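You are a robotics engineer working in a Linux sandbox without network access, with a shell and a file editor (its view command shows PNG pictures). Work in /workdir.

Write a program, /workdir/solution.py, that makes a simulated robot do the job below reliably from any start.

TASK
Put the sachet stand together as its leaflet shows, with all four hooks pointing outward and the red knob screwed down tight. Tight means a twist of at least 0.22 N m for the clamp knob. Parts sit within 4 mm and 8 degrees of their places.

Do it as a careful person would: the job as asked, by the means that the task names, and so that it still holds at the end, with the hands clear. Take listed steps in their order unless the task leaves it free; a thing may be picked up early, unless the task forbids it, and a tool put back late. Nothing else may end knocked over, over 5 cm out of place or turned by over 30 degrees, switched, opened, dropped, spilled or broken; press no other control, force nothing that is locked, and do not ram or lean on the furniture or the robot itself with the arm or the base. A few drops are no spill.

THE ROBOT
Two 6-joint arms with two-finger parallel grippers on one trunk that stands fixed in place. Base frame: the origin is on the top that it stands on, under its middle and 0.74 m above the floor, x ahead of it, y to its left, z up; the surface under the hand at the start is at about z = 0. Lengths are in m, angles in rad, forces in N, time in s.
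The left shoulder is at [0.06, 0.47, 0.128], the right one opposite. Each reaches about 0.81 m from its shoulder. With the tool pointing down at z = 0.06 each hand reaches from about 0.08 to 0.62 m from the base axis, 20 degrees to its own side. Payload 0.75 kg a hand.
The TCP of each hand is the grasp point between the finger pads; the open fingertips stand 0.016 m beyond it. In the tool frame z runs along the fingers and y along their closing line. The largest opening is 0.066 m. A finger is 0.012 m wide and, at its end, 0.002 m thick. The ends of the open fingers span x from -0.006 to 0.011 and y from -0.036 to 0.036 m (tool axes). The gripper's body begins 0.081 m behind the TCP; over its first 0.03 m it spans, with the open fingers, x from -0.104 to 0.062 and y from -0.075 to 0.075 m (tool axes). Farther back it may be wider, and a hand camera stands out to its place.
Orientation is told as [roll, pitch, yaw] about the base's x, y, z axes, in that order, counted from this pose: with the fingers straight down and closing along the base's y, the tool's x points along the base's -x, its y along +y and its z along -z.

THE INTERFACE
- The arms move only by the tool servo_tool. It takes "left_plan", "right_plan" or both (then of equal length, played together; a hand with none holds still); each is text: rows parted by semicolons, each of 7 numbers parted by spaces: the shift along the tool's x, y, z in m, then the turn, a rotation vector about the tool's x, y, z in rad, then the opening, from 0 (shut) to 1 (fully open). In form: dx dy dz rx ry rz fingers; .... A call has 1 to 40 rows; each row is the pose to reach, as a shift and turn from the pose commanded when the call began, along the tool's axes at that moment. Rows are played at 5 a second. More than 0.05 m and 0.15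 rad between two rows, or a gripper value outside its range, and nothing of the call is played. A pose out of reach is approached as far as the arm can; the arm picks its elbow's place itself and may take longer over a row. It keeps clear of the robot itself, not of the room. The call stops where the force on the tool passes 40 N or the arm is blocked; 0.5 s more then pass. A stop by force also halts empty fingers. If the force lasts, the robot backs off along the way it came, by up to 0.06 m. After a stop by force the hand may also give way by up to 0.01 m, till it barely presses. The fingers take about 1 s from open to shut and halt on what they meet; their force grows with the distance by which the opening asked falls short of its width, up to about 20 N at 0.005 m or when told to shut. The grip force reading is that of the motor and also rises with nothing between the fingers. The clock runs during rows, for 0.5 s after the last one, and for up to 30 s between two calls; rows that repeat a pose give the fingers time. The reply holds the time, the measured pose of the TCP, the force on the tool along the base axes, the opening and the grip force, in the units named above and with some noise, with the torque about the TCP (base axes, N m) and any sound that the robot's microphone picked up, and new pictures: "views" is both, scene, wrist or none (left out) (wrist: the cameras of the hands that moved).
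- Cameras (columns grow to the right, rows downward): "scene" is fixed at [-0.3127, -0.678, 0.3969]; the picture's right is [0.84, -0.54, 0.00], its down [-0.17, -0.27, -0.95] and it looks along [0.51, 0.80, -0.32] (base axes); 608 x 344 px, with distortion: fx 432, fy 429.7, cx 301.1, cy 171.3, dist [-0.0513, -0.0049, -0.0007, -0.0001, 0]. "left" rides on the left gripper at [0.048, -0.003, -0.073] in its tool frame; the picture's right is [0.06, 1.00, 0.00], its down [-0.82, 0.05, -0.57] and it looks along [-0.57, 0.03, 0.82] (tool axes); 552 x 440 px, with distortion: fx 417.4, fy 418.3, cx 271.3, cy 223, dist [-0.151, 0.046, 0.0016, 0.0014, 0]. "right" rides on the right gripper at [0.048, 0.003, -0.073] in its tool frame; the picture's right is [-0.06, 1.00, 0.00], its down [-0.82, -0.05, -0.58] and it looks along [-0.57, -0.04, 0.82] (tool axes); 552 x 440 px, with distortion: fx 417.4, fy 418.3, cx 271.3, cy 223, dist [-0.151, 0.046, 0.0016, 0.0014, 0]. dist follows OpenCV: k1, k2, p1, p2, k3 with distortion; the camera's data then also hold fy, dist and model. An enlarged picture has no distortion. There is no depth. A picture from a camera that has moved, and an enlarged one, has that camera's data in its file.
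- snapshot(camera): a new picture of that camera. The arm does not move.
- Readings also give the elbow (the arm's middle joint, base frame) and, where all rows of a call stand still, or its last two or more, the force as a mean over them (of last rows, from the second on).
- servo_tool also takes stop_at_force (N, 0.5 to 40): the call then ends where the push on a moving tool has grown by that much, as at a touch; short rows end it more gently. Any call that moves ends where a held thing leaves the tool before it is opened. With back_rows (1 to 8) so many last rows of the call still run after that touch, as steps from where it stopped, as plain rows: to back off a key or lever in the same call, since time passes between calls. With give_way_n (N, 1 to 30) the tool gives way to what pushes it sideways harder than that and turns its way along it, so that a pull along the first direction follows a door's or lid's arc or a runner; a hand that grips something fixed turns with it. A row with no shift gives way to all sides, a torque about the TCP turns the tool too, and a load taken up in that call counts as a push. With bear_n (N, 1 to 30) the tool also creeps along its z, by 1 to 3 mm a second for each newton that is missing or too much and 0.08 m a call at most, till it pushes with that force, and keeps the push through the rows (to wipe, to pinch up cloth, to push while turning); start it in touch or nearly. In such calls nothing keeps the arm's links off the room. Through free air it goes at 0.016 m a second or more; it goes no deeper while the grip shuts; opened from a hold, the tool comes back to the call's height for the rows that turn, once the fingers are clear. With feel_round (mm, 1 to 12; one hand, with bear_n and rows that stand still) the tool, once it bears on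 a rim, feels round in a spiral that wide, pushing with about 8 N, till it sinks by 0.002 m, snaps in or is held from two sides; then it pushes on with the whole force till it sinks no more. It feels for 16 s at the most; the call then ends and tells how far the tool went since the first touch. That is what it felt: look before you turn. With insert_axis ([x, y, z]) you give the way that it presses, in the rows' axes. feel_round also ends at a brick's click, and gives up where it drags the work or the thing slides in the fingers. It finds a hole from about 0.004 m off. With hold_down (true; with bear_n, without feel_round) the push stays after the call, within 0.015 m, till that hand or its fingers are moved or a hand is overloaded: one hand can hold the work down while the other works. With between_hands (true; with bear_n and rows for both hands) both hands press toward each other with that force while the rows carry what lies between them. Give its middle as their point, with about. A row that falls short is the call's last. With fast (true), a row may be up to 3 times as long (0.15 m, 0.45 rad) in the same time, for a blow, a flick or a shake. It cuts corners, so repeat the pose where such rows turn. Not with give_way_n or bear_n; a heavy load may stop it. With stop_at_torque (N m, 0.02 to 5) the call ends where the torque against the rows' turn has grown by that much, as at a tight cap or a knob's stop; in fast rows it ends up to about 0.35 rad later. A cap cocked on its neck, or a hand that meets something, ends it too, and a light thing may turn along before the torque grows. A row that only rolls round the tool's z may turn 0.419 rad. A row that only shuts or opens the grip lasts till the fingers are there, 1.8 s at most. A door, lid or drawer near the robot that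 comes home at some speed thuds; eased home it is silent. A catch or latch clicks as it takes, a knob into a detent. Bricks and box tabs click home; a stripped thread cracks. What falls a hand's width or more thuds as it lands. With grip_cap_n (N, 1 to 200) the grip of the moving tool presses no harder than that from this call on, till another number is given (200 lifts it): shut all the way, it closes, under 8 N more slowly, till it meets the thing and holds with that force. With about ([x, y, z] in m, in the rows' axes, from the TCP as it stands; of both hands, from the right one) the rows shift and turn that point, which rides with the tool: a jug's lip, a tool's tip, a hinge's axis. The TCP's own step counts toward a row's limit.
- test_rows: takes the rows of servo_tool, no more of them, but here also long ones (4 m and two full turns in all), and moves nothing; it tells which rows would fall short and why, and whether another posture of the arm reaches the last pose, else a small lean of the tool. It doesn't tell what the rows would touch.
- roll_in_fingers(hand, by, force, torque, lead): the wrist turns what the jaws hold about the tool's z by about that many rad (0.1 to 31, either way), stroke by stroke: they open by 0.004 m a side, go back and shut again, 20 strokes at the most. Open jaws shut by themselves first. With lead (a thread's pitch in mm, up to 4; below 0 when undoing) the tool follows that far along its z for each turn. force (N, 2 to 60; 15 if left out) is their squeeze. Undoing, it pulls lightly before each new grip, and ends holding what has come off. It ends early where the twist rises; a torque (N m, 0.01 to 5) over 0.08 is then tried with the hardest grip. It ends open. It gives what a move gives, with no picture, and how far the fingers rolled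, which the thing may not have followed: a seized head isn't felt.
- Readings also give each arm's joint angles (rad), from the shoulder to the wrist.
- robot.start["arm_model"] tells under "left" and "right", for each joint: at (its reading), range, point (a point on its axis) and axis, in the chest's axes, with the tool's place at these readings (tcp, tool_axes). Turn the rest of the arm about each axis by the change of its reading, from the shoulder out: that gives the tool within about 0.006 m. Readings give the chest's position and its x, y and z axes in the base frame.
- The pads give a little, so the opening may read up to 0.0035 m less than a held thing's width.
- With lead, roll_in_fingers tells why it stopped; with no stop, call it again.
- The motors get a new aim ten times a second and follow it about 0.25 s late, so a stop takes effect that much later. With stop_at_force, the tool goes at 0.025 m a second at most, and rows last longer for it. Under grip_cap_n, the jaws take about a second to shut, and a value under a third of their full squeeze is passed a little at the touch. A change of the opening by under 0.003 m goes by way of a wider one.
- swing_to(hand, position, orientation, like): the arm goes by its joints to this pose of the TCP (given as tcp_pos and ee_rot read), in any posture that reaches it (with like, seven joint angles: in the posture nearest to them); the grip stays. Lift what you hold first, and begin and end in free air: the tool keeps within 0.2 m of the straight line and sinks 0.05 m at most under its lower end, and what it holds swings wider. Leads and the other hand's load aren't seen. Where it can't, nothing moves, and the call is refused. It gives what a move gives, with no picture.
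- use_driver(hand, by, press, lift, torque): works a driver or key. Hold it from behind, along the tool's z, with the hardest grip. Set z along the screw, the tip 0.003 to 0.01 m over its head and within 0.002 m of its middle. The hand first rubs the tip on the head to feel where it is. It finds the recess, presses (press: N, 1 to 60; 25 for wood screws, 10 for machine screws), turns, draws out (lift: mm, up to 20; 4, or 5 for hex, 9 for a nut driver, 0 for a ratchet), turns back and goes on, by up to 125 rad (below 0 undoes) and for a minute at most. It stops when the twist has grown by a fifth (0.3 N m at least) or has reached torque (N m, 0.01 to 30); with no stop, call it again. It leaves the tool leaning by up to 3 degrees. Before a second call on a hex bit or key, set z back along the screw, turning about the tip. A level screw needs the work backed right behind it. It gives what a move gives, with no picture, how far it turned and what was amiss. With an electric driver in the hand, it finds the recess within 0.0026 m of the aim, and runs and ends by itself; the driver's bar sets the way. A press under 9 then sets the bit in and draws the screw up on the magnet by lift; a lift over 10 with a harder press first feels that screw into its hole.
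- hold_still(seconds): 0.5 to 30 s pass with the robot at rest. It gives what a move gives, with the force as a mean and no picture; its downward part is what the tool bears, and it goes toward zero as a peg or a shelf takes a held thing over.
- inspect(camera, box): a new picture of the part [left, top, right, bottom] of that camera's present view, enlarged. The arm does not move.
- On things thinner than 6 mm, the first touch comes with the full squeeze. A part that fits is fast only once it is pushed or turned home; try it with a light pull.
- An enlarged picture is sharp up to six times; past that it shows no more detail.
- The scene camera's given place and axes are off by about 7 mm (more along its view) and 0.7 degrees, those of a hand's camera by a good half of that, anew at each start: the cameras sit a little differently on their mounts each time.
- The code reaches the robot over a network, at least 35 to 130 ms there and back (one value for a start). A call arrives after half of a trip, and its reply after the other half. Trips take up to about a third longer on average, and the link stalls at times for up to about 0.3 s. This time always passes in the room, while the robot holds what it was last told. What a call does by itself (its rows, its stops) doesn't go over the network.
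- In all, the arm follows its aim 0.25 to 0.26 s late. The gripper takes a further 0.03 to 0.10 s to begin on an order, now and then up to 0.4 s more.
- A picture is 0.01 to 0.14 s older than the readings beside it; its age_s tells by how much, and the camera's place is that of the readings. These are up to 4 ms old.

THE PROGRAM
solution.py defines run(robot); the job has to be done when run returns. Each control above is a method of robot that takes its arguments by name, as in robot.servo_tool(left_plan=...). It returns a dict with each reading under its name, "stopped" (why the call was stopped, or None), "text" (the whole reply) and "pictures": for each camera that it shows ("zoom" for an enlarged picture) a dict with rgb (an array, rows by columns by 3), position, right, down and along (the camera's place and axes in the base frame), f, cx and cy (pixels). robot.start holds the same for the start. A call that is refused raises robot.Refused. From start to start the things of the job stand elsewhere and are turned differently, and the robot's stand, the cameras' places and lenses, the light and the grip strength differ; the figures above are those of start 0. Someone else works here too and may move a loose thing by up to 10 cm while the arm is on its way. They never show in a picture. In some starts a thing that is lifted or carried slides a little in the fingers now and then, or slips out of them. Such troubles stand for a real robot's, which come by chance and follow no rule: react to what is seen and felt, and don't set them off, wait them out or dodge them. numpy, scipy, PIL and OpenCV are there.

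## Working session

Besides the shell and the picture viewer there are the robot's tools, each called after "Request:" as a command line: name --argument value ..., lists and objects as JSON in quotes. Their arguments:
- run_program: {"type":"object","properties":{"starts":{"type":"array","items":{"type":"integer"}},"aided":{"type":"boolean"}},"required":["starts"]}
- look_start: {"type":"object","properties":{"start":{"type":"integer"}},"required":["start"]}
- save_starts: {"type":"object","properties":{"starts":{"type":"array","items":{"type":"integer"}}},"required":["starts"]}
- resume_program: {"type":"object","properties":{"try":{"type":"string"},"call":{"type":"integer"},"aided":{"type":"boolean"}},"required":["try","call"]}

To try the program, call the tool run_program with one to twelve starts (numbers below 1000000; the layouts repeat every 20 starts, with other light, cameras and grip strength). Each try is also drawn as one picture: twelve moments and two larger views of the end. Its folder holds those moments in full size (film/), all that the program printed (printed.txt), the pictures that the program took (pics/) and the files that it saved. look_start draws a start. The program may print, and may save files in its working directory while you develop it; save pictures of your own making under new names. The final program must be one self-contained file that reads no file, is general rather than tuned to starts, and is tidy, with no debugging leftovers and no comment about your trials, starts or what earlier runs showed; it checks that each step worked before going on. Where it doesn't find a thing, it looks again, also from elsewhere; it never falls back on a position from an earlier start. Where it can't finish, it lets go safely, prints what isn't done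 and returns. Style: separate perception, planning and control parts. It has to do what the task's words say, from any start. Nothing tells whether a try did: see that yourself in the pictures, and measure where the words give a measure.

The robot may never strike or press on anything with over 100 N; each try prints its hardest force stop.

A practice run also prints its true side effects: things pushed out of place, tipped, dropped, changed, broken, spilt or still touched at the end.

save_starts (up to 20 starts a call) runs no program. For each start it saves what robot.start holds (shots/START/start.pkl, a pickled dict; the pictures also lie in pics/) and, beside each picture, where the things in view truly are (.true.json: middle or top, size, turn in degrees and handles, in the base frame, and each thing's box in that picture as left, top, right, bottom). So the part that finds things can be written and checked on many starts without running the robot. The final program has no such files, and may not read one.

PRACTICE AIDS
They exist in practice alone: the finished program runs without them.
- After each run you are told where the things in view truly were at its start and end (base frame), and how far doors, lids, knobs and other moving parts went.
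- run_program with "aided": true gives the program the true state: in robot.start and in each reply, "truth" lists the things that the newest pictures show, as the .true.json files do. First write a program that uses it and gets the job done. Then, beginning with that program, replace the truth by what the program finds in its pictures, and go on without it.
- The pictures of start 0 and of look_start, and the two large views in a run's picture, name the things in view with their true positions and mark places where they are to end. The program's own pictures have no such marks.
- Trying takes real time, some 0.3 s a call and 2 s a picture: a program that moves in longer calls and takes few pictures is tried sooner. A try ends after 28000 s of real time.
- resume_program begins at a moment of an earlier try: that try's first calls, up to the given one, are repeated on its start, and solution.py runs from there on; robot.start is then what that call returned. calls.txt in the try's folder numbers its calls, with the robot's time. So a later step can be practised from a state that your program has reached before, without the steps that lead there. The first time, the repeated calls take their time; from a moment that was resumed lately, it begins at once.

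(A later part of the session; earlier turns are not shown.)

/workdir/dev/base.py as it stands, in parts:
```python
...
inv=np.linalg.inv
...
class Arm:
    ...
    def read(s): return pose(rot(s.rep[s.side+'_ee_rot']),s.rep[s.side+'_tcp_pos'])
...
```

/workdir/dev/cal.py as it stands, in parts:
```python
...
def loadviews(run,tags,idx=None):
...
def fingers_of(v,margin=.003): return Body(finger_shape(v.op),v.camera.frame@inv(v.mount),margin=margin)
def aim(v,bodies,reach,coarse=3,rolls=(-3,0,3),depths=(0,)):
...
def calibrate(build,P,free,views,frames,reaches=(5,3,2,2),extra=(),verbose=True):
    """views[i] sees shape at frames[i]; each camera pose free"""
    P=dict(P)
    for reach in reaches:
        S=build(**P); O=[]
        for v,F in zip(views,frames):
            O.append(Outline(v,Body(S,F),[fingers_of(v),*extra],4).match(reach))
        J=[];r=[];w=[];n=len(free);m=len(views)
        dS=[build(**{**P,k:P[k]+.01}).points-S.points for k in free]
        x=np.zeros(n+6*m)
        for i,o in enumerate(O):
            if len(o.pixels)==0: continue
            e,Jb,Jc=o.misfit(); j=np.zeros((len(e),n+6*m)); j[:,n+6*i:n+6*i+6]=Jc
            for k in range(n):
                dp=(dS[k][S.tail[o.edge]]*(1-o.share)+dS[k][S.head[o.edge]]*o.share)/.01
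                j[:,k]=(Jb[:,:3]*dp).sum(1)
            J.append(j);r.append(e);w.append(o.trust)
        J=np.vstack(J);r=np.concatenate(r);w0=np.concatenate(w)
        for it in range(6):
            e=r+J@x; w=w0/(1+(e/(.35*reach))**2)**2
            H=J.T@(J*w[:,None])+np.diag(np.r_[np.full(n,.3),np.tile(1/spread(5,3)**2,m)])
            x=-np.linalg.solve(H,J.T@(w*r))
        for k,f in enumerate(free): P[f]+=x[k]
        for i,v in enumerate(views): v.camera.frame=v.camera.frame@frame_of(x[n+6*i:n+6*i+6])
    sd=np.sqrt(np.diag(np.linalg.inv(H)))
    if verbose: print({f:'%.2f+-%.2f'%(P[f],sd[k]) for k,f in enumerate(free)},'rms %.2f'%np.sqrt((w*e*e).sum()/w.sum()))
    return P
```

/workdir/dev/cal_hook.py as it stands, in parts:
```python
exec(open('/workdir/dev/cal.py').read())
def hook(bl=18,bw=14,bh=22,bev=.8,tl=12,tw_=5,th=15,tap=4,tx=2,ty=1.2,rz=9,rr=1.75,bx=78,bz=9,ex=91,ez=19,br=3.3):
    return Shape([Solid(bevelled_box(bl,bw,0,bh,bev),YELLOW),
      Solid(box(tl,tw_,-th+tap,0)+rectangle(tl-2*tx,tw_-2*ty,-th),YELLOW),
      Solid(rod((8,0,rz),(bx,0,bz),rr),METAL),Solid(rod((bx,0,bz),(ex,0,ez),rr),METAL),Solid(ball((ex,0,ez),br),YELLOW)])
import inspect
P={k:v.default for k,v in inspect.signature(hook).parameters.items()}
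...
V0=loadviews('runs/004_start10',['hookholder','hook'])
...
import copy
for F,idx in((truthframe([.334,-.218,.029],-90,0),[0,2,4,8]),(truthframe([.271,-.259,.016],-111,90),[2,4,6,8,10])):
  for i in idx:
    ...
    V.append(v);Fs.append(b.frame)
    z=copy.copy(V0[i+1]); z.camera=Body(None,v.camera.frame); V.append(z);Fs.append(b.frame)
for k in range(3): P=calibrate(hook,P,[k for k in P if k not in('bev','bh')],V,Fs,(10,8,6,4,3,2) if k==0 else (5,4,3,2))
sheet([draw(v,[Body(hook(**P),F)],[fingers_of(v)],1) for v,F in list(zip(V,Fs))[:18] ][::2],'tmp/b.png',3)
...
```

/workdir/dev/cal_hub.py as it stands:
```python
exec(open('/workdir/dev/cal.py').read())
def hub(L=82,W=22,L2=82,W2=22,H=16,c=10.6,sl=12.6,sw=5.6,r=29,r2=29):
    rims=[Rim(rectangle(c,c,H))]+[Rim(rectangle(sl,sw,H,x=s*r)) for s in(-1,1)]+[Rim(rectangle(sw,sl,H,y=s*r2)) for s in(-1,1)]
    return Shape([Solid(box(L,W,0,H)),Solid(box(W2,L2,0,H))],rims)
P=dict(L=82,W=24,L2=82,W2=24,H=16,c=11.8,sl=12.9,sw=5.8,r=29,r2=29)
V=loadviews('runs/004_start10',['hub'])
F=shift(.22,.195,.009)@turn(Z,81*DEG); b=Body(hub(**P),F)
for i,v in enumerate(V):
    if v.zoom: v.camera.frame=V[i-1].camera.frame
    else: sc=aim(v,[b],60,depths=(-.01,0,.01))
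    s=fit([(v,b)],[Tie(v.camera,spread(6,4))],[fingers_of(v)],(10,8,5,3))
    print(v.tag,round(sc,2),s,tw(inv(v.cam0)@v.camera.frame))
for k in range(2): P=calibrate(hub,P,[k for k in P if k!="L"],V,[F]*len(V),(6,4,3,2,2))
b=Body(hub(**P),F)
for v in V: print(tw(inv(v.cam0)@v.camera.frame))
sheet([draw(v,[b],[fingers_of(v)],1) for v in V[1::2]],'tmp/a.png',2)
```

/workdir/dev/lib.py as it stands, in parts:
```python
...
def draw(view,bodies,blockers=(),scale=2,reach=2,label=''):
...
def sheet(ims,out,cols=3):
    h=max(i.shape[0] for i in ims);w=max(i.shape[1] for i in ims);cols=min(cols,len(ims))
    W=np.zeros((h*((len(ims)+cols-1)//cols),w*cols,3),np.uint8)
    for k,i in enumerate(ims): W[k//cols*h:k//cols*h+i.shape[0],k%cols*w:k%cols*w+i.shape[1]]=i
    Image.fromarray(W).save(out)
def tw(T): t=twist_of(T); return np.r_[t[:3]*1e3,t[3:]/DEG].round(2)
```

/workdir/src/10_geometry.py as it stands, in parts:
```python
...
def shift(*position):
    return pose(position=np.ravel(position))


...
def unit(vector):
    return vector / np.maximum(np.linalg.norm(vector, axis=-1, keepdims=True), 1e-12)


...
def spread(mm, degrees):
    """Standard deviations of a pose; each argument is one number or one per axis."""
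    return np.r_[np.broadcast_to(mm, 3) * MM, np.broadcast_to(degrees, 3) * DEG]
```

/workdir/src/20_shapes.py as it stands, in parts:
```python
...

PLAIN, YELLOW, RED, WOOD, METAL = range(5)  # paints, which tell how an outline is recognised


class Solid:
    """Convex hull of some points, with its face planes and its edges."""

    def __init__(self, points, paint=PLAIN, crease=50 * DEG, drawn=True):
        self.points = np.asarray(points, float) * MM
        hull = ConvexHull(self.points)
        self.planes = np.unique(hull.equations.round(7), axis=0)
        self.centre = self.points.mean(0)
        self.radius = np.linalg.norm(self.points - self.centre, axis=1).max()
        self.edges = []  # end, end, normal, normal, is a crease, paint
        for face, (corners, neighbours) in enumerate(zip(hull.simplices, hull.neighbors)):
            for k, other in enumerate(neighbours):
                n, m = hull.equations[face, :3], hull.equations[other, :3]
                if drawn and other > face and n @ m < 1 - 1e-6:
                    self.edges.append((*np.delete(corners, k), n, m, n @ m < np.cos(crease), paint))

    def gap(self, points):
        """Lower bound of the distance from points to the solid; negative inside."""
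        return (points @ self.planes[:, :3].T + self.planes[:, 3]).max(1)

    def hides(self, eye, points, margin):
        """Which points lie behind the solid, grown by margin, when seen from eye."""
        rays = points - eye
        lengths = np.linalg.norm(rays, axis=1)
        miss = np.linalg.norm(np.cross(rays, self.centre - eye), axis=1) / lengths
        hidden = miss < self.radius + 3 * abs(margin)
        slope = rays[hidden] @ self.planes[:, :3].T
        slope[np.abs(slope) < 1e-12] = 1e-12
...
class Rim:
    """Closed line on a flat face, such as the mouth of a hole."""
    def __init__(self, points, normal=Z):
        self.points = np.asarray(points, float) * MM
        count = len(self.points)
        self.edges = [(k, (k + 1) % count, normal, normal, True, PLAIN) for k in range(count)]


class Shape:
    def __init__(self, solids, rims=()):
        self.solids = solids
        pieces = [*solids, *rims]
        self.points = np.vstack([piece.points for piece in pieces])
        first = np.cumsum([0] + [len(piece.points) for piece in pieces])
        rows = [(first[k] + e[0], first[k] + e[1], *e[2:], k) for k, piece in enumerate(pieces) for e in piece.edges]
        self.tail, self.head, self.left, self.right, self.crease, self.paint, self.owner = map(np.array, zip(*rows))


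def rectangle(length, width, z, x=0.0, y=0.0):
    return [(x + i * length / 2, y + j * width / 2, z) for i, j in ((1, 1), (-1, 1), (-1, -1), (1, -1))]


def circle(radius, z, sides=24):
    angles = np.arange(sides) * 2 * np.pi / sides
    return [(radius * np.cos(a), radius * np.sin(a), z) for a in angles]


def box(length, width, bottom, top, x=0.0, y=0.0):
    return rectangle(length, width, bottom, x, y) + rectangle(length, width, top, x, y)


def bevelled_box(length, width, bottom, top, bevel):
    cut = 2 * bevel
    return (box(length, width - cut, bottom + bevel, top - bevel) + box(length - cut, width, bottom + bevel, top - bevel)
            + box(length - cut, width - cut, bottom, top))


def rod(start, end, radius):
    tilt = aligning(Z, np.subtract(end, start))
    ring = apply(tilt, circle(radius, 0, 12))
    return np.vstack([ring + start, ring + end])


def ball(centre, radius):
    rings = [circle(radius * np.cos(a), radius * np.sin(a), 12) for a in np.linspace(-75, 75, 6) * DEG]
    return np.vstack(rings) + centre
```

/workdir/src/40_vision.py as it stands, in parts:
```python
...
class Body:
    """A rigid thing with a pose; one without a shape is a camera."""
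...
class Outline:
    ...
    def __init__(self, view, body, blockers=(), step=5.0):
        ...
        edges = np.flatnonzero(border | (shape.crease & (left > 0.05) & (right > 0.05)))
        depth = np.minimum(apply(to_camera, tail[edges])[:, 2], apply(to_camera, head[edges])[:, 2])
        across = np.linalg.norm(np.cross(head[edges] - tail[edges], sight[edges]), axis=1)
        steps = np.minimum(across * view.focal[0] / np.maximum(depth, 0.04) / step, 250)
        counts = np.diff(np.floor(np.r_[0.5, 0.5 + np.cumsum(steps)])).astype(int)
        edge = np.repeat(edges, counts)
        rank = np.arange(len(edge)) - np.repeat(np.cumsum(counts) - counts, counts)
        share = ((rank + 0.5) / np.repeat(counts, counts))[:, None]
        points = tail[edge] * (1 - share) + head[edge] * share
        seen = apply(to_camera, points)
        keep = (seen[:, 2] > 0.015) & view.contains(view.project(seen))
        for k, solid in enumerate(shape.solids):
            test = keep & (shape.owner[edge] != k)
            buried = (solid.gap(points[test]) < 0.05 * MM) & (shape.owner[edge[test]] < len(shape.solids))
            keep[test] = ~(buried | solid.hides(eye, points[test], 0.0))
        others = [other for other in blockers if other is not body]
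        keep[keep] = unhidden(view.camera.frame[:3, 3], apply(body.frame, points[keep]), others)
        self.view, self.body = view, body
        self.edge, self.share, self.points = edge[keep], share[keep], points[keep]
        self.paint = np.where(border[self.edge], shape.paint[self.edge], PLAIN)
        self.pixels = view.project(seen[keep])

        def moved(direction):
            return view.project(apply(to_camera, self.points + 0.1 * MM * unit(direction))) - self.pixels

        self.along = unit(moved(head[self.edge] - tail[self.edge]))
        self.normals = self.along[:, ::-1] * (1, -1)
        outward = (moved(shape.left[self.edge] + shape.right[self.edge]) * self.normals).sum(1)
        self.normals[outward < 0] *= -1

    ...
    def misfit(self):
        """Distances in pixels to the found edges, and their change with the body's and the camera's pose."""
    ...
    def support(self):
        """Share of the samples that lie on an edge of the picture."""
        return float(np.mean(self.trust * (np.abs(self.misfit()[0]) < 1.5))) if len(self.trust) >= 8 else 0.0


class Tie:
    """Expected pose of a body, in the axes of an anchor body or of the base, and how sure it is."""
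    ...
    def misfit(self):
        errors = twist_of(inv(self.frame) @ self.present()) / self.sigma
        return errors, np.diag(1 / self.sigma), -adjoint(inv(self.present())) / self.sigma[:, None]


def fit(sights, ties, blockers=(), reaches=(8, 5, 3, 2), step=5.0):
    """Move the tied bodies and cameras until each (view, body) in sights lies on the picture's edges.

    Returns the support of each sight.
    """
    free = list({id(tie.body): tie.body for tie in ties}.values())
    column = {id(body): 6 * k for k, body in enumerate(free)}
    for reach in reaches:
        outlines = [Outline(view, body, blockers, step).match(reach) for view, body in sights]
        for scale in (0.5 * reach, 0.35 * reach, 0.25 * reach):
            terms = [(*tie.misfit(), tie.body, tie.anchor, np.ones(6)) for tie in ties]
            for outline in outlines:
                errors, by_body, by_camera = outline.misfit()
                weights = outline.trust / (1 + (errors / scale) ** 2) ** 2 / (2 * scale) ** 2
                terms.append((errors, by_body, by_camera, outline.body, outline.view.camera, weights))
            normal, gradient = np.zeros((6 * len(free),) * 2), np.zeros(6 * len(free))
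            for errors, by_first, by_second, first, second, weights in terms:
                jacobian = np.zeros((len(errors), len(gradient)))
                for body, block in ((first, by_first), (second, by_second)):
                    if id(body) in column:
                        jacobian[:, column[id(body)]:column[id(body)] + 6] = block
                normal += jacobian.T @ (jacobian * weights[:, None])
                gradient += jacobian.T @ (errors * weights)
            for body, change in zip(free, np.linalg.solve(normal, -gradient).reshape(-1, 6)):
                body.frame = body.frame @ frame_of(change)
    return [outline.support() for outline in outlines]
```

View /workdir/tmp/a.png

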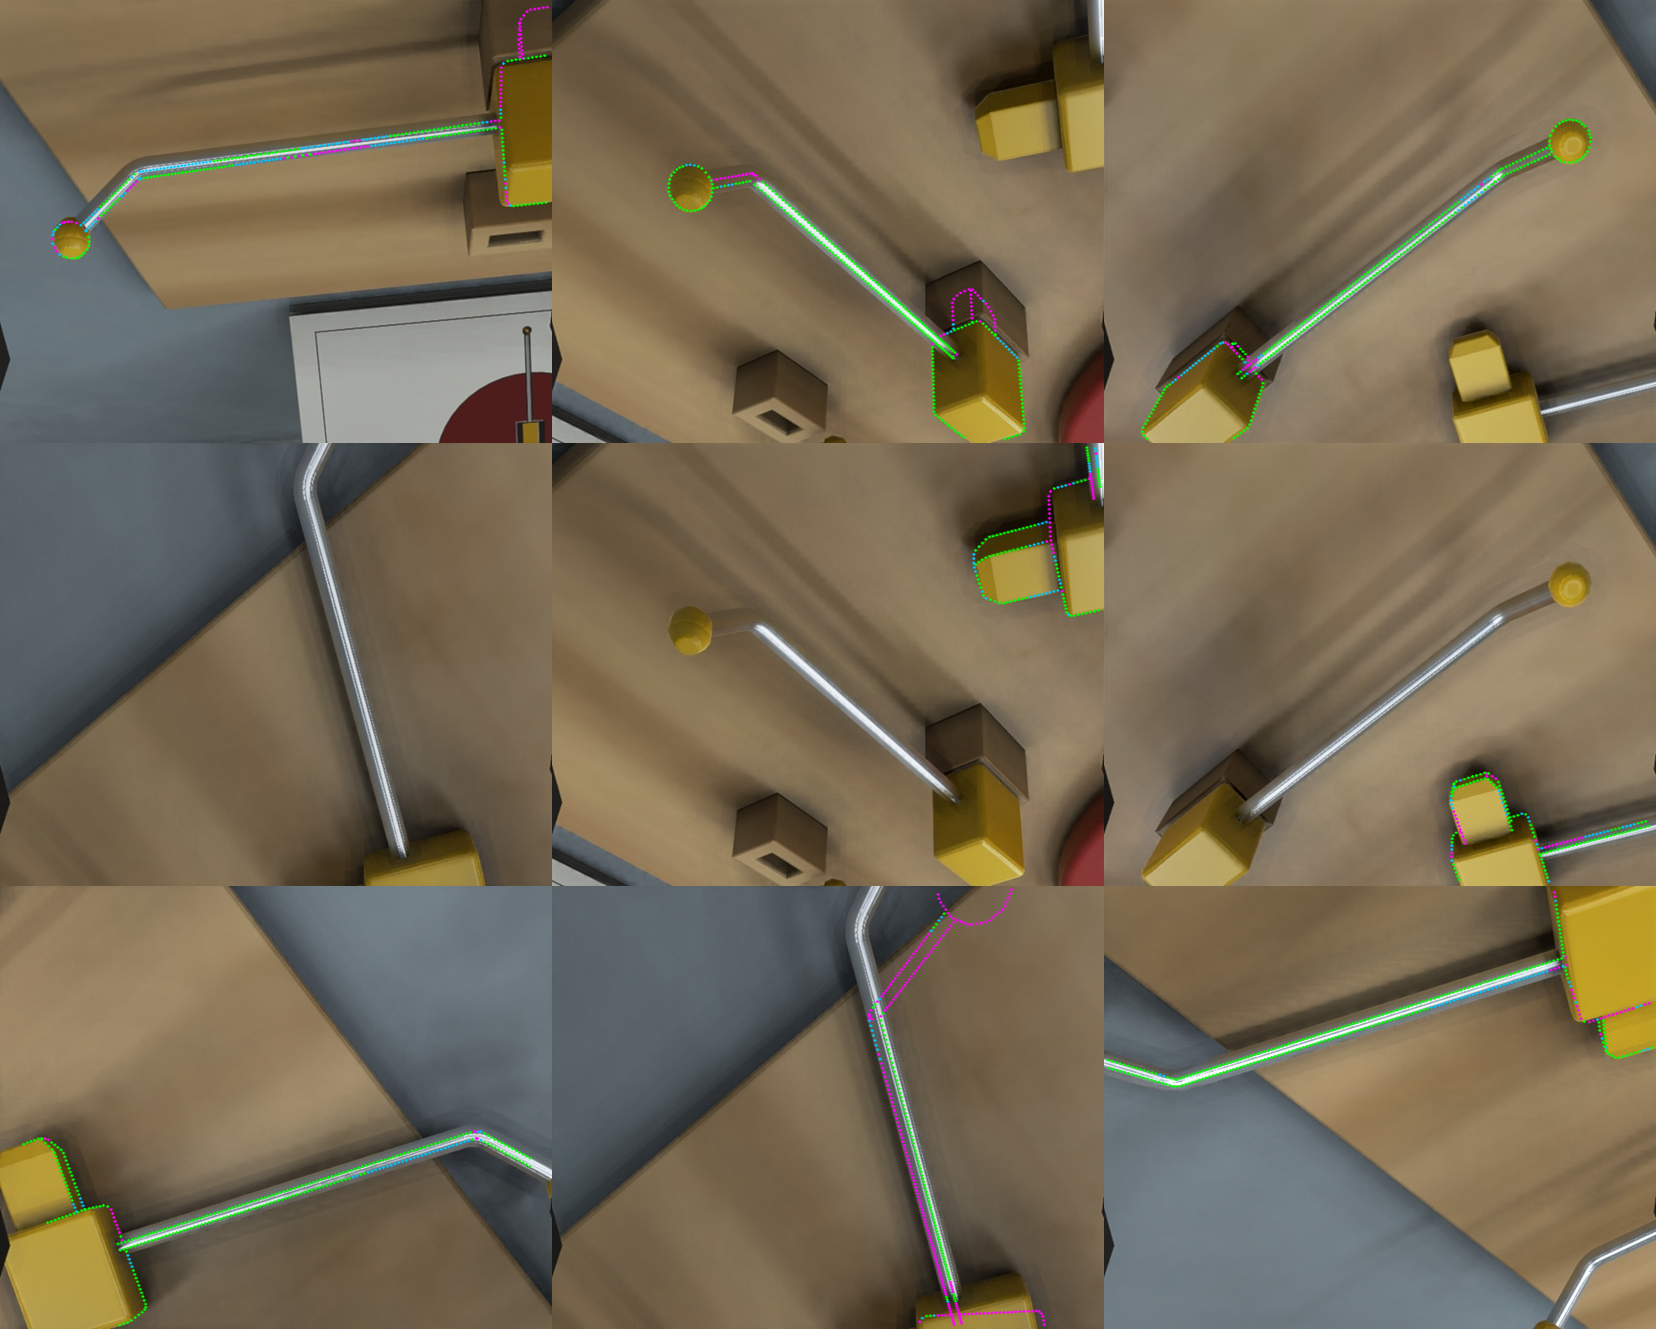

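```bash
cd /workdir; python3 - <<'EOF'
s=open('/workdir/src/20_shapes.py').read()
a=s.index('class Solid'); b=s.index('    def gap')
s=s[:a]+'''class Solid:
    """Convex hull of some points, with its face planes and its edges, which may be rounded off."""

    def __init__(self, points, paint=PLAIN, rounding=0.0, drawn=True):
        self.points = np.asarray(points, float) * MM
        hull = ConvexHull(self.points)
        self.planes = np.unique(hull.equations.round(7), axis=0)
        self.centre = self.points.mean(0)
        self.radius = np.linalg.norm(self.points - self.centre, axis=1).max()
        for point in self.points if rounding else ():
            normals = self.planes[np.abs(self.planes @ np.r_[point, 1]) < 1e-6, :3]
            point -= np.linalg.lstsq(normals, np.full(len(normals), rounding * MM), rcond=None)[0]
        self.edges = []  # end, end, normal, normal, is a crease, paint, rounding
        for face, (corners, neighbours) in enumerate(zip(hull.simplices, hull.neighbors)):
            for k, other in enumerate(neighbours):
                n, m = hull.equations[face, :3], hull.equations[other, :3]
                if drawn and other > face and n @ m < 1 - 1e-6:
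                    self.edges.append((*np.delete(corners, k), n, m, n @ m < 0.64, paint, rounding * MM))

'''+s[b:]
s=s.replace('True, PLAIN) for k','True, PLAIN, 0.0) for k')
s=s.replace('''        self.tail, self.head, self.left, self.right, self.crease, self.paint, self.owner = map(np.array, zip(*rows))''','''        (self.tail, self.head, self.left, self.right,
         self.crease, self.paint, self.rounding, self.owner) = map(np.array, zip(*rows))''')
a=s.index('def bevelled_box'); b=s.index('def rod')
s=s[:a]+s[b:]
s=s.replace('METAL = range','WIRE = range')
open('/workdir/src/20_shapes.py','w').write(s)
s=open('/workdir/src/40_vision.py').read()
s=s.replace('''        points = tail[edge] * (1 - share) + head[edge] * share
''','''        points = tail[edge] * (1 - share) + head[edge] * share
        bulge = unit(shape.left[edge] + shape.right[edge])
        sideways = unit(np.cross(head[edge] - tail[edge], eye - points))
        bulge[border[edge]] = (sideways * np.sign((sideways * bulge).sum(1, keepdims=True)))[border[edge]]
        points += bulge * shape.rounding[edge, None]
''')
s=s.replace('''self.edge, self.share, self.points = edge[keep], share[keep], points[keep]
''','''self.edge, self.share, self.points, self.bulge = edge[keep], share[keep], points[keep], bulge[keep]
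        self.weight = np.where(shape.paint[self.edge] == WIRE, 0.04, np.where(border[self.edge], 1.0, 0.5))
''')
s=s.replace("moved(shape.left[self.edge] + shape.right[self.edge]) * self.normals","moved(self.bulge) * self.normals")
s=s.replace("weights = outline.trust / (1","weights = outline.weight * outline.trust / (1")
s=s.replace('''        return float(np.mean(self.trust * (np.abs(self.misfit()[0]) < 1.5))) if len(self.trust) >= 8 else 0.0''','''        hits = self.trust * (np.abs(self.misfit()[0]) < 1.5)
        return float(hits @ self.weight / (self.weight.sum() + 2))''')
open('/workdir/src/40_vision.py','w').write(s)
s=open('/workdir/dev/cal.py').read()
s=s.replace("dS=[build(**{**P,k:P[k]+.01}).points-S.points for k in free]","SS=[build(**{**P,k:P[k]+.01}) for k in free]; dS=[s.points-S.points for s in SS]; dr=[dict(zip(s.owner,s.rounding)) for s in SS]")
s=s.replace("*o.share)/.01","*o.share+o.bulge*(np.array([dr[k][w] for w in S.owner[o.edge]])-S.rounding[o.edge])[:,None])/.01")
s=s.replace("w.append(o.trust)","w.append(o.trust*o.weight)")
open('/workdir/dev/cal.py','w').write(s)
EOF
sed -i 's/r2=29):/r2=29,ro=.5):/; s/r2=29)$/r2=29,ro=.5)/; s/Solid(box(L,W,0,H)),Solid(box(W2,L2,0,H))/Solid(box(L,W,0,H),rounding=ro),Solid(box(W2,L2,0,H),rounding=ro)/' dev/cal_hub.py; python3 dev/cal_hub.py | tail -9
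python3 - <<'EOF'
s=open('/workdir/dev/cal_hook.py').read()
a=s.index('def hook');b=s.index('import inspect')
s=s[:a]+'''def hook(bl=20,bw=14,bh=22,bev=.9,tl=12,tw_=5,th=15,tap=3,tx=1.8,ty=.9,tr=.3,rz=9,rr=1.2,bx=80,bz=9,ex=93,ez=22,br=3.6):
    return Shape([Solid(box(bl,bw,0,bh),YELLOW,bev),
      Solid(box(tl,tw_,-th+tap,0)+rectangle(tl-2*tx,tw_-2*ty,-th),YELLOW,tr),
      Solid(rod((8,0,rz),(bx,0,bz),rr),WIRE),Solid(rod((bx,0,bz),(ex,0,ez),rr),WIRE),Solid(ball((ex,0,ez),br),YELLOW)])
'''+s[b:]
s=s.replace("('bev','bh')","('bh','rr','tr')").replace("-.0425","-.0415").replace("[0,2,4,8]","[0,2,4]").replace("[2,4,6,8,10]","[4,6,8,10]")
s=s.replace("    z=copy.copy(V0[i+1]); z.camera=Body(None,v.camera.frame); V.append(z);Fs.append(b.frame)","    z=copy.copy(V0[i+1]); z.camera=Body(None,v.camera.frame); V.append(z);Fs.append(b.frame)")
open('/workdir/dev/cal_hook.py','w').write(s)
EOF
python3 dev/cal_hook.py | tail -1
cat > dev/cal_rest.py <<'EOF'
exec(open('/workdir/dev/cal.py').read())
import inspect,copy
def defaults(f): return {k:v.default for k,v in inspect.signature(f).parameters.items()}
def post(w=16,sh=135,ro=.4,sw=11,st=10,tp=4.5,tw_=7,L=165,sr=3,hw=24,hh=25):
    return Shape([Solid(box(w,w,0,sh),PLAIN,ro),Solid(box(sw,sw,sh,sh+st)+rectangle(tw_,tw_,sh+st+tp),PLAIN),Solid(circle(sr,sh+st+tp,16)+circle(sr,L-1,16)+circle(sr-1,L,16)),Solid(box(hw,hw,0,hh),PLAIN,.5)])
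def knob(R=16.7,hb=33,H=47,sr=9):
    return Shape([Solid(circle(R,hb,32)+circle(R,H,32),RED),Solid(circle(sr,0)+circle(sr,hb))])
def foot(R=85,h=10,ro=1.5,sw=28,H=48,mouth=19):
    return Shape([Solid(circle(R,0,96)+circle(R,h,96),RED,ro),Solid(box(sw,sw,h+.1,H),PLAIN,.5)],[Rim(rectangle(mouth,mouth,H))])
def run(name,build,V,F,free,reach=50):
    P=defaults(build); b=Body(build(**P),F)
    for i,v in enumerate(V):
        if v.zoom: v.camera.frame=V[i-1].camera.frame
        else: sc=aim(v,[b],reach,depths=(-.01,-.005,0,.005))
        s=fit([(v,b)],[Tie(v.camera,spread(5,2))],[fingers_of(v)],(10,8,5,3))
    for k in range(3): P=calibrate(build,P,free,V,[F]*len(V),(10,8,6,4,3,2) if k==0 else (5,4,3,2),verbose=k==2)
    for v in V: print(v.tag,tw(inv(v.cam0)@v.camera.frame))
    return [draw(v,[Body(build(**P),F)],[fingers_of(v)],1) for v in V]
if __name__=='__main__':
    ims=run('post',post,loadviews('runs/005_start10',['posttop','post','postfoot']),shift(.394,.095,.009),['w','sh','sw','st','tp','tw_','sr','hw','hh'])
    ims=[ims[i] for i in (1,3,5,6,8)]
    ims+=run('knob',knob,loadviews('runs/005_start10',['knob']),shift(.428,.201,.009),['R','hb','sr'])[1::2]
    ims+=run('foot',foot,loadviews('runs/004_start10',['foot'])+loadviews('runs/005_start10',['A']),shift(.269,-.068,.009),['h','sw','H','mouth'],80)[:5]
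    sheet(ims,'tmp/a.png',4)
EOF
python3 dev/cal_rest.py
```

```text
{'W': '23.84+-0.03', 'L2': '81.83+-0.05', 'W2': '23.87+-0.02', 'H': '15.92+-0.06', 'c': '11.83+-0.05', 'sl': '12.83+-0.05', 'sw': '5.76+-0.03', 'r': '28.87+-0.04', 'r2': '28.95+-0.04', 'ro': '0.48+-0.06'} rms 0.28
[-4.09 -1.15 -0.6  -0.6  -1.68  0.26]
[-2.32  4.77  1.19  1.6  -2.44  0.49]
[ 0.28 -1.4  -7.78  2.75 -0.71 -0.08]
[ 0.45 -2.45 -7.48  2.46 -0.81 -0.16]
[ 5.08 -1.03 -5.2   2.61  0.42  0.96]
[ 5.82 -0.21 -4.77  2.97  0.14  0.87]
[ 5.07 -0.07 -3.12  1.77  1.45  1.84]
[ 4.51 -1.22 -3.23  1.41  1.61  1.85]
{'bl': '19.65+-0.09', 'bw': '13.42+-0.10', 'bev': '0.61+-0.17', 'tl': '10.00+-0.13', 'tw_': '5.18+-0.27', 'th': '15.14+-0.13', 'tap': '3.17+-0.26', 'tx': '1.94+-0.17', 'ty': '0.77+-0.23', 'rz': '8.87+-0.11', 'bx': '79.24+-0.44', 'bz': '8.71+-0.21', 'ex': '92.85+-0.41', 'ez': '21.35+-0.26', 'br': '3.56+-0.03'} rms 0.27
{'w': '16.21+-0.06', 'sh': '134.29+-0.12', 'sw': '11.07+-0.06', 'st': '9.17+-0.14', 'tp': '5.20+-0.15', 'tw_': '7.08+-0.12', 'sr': '3.83+-0.02', 'hw': '26.95+-0.10', 'hh': '25.90+-0.14'} rms 0.29
posttop [ 4.    6.07 -4.11  5.48 -1.36  0.53]
posttop_z [ 3.45  0.86 -6.62  3.46 -1.09  0.34]
posttop [ 4.88 -5.44 -7.21 -2.67 -1.87 -0.23]
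posttop_z [ 2.27 -1.54 -5.01 -1.09 -0.97 -0.19]
posttop [ 1.08  0.65 -1.41  0.15 -2.27  0.53]
posttop_z [ 1.72  0.58 -1.2   0.23 -2.73  1.24]
post [ 8.35 -8.59 -7.37 -2.46 -2.74  0.13]
postfoot [  5.42 -17.39 -10.03  -2.7   -2.06  -0.3 ]
postfoot_z [  2.22 -28.16 -10.18  -5.33  -1.23  -0.78]
{'R': '18.25+-0.07', 'hb': '30.67+-0.12', 'sr': '11.16+-0.05'} rms 0.35
knob [  6.77   1.92 -16.03   1.35  -2.61   0.65]
knob_z [  6.32   0.92 -13.51   1.33  -2.57   0.61]
knob [-0.3  14.51 -5.18  3.45 -1.55  0.51]
knob_z [12.28  9.9  -5.33  2.12 -6.35  2.35]
{'h': '12.17+-0.47', 'sw': '28.28+-0.05', 'H': '48.70+-0.48', 'mouth': '20.26+-0.07'} rms 0.25
foot [-2.59  3.47 -6.13  1.41 -0.64 -1.98]
foot_z [-2.51  3.89 -5.38  1.49 -0.53 -2.75]
foot [-5.54  4.12 -1.92 -0.41  1.39 -3.41]
foot_z [-7.82  4.05 -1.83 -0.52  2.46 -4.07]
foot [ 0.22  2.79 -8.99  2.31  0.33 -0.96]
A [ 0.74 -3.49 -4.61 -1.42 -2.72  0.44]
```

View /workdir/tmp/a.png

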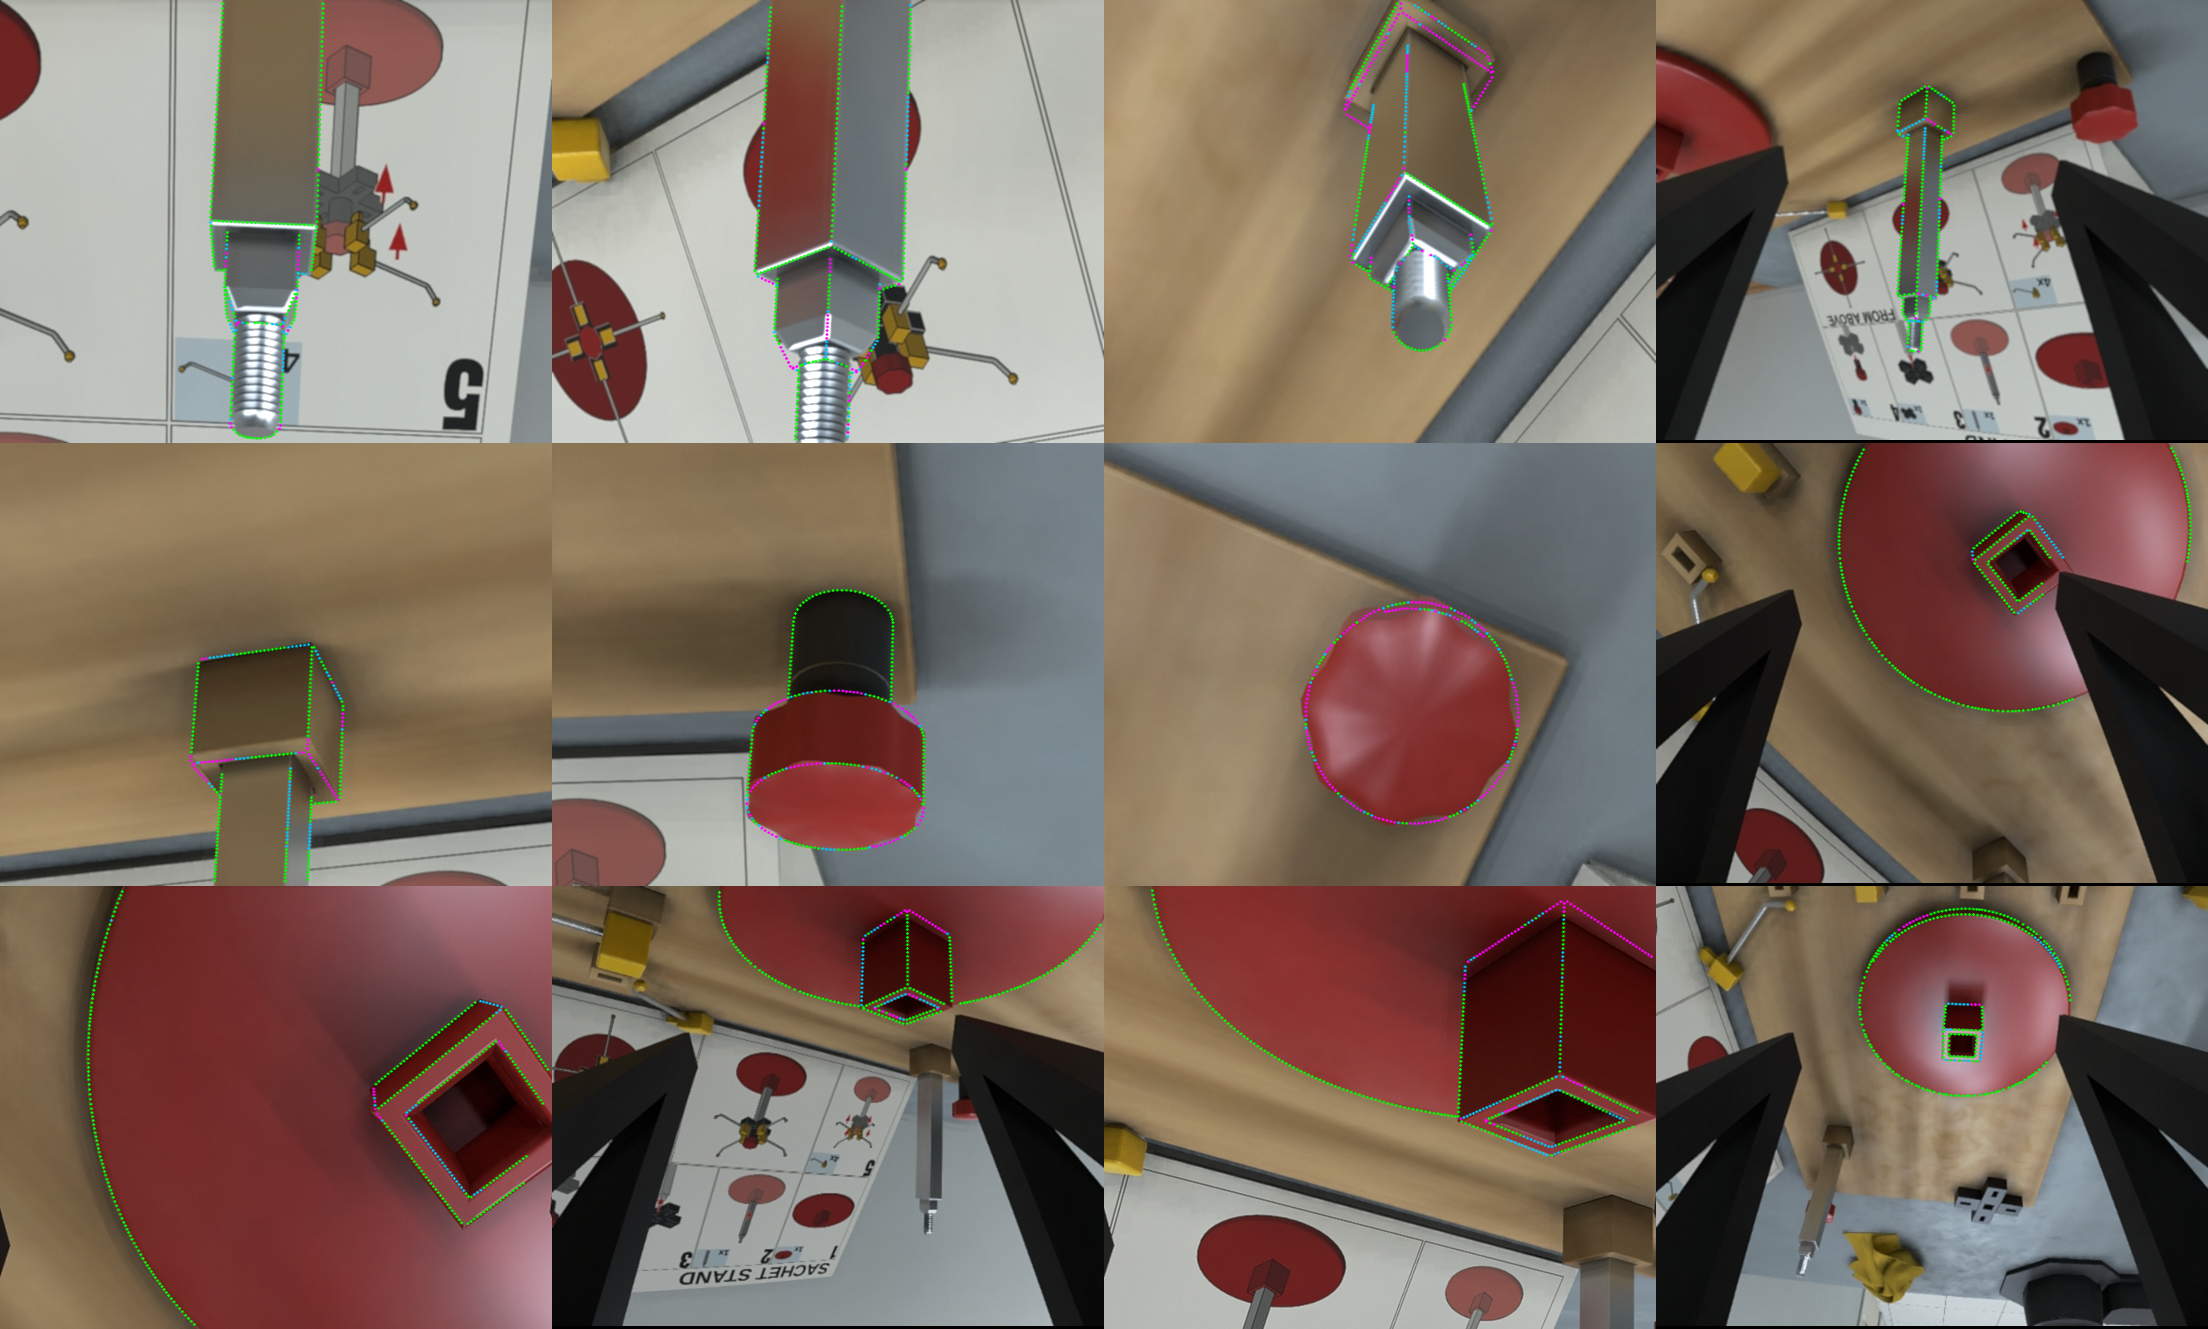

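```bash
cd /workdir && ls -la . src dev runs && wc -l src/* dev/*
```

```text
.:
total 48
drwxr-xr-x  9 agent agent 4096 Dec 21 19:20 .
drwxr-xr-x 22 root  root  4096 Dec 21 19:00 ..
drwxr-xr-x  2 agent agent 4096 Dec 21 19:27 dev
drwxr-xr-x  2 agent agent 4096 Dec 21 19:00 pics
drwxr-xr-x  7 agent agent 4096 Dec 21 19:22 runs
drwxr-xr-x 22 agent agent 4096 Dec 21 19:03 shots
-rw-r--r--  1 agent agent 5796 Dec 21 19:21 solution.py
drwxr-xr-x  2 agent agent 4096 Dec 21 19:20 src
drwxr-xr-x  3 agent agent 4096 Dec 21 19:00 start0
drwxr-xr-x  2 agent agent 4096 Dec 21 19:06 tmp

dev:
total 48
drwxr-xr-x 2 agent agent 4096 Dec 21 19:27 .
drwxr-xr-x 9 agent agent 4096 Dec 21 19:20 ..
-rw-r--r-- 1 agent agent 4604 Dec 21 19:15 base.py
-rw-r--r-- 1 agent agent 3527 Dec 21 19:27 cal.py
-rw-r--r-- 1 agent agent 1735 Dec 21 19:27 cal_hook.py
-rw-r--r-- 1 agent agent  993 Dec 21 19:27 cal_hub.py
-rw-r--r-- 1 agent agent 1802 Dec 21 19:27 cal_rest.py
-rw-r--r-- 1 agent agent 1343 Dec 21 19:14 kin0.py
-rw-r--r-- 1 agent agent 1340 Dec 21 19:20 lib.py
-rw-r--r-- 1 agent agent  616 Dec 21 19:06 mont.py
-rw-r--r-- 1 agent agent 1583 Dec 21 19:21 tri.py

runs:
total 28
drwxr-xr-x 7 agent agent 4096 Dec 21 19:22 .
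drwxr-xr-x 9 agent agent 4096 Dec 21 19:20 ..
drwxr-xr-x 3 agent agent 4096 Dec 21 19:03 002_start1
drwxr-xr-x 4 agent agent 4096 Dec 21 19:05 003_start1
drwxr-xr-x 4 agent agent 4096 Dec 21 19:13 004_start10
drwxr-xr-x 4 agent agent 4096 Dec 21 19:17 005_start10
drwxr-xr-x 4 agent agent 4096 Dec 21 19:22 006_start13

src:
total 36
drwxr-xr-x 2 agent agent  4096 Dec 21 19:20 .
drwxr-xr-x 9 agent agent  4096 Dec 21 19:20 ..
-rw-r--r-- 1 agent agent   209 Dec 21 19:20 00_head.py
-rw-r--r-- 1 agent agent  2228 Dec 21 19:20 10_geometry.py
-rw-r--r-- 1 agent agent  4051 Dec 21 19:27 20_shapes.py
-rw-r--r-- 1 agent agent 12870 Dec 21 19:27 40_vision.py
    9 src/00_head.py
   85 src/10_geometry.py
   89 src/20_shapes.py
  236 src/40_vision.py
   78 dev/base.py
   62 dev/cal.py
   25 dev/cal_hook.py
   16 dev/cal_hub.py
   24 dev/cal_rest.py
   27 dev/kin0.py
   24 dev/lib.py
   13 dev/mont.py
   29 dev/tri.py
  717 total
```

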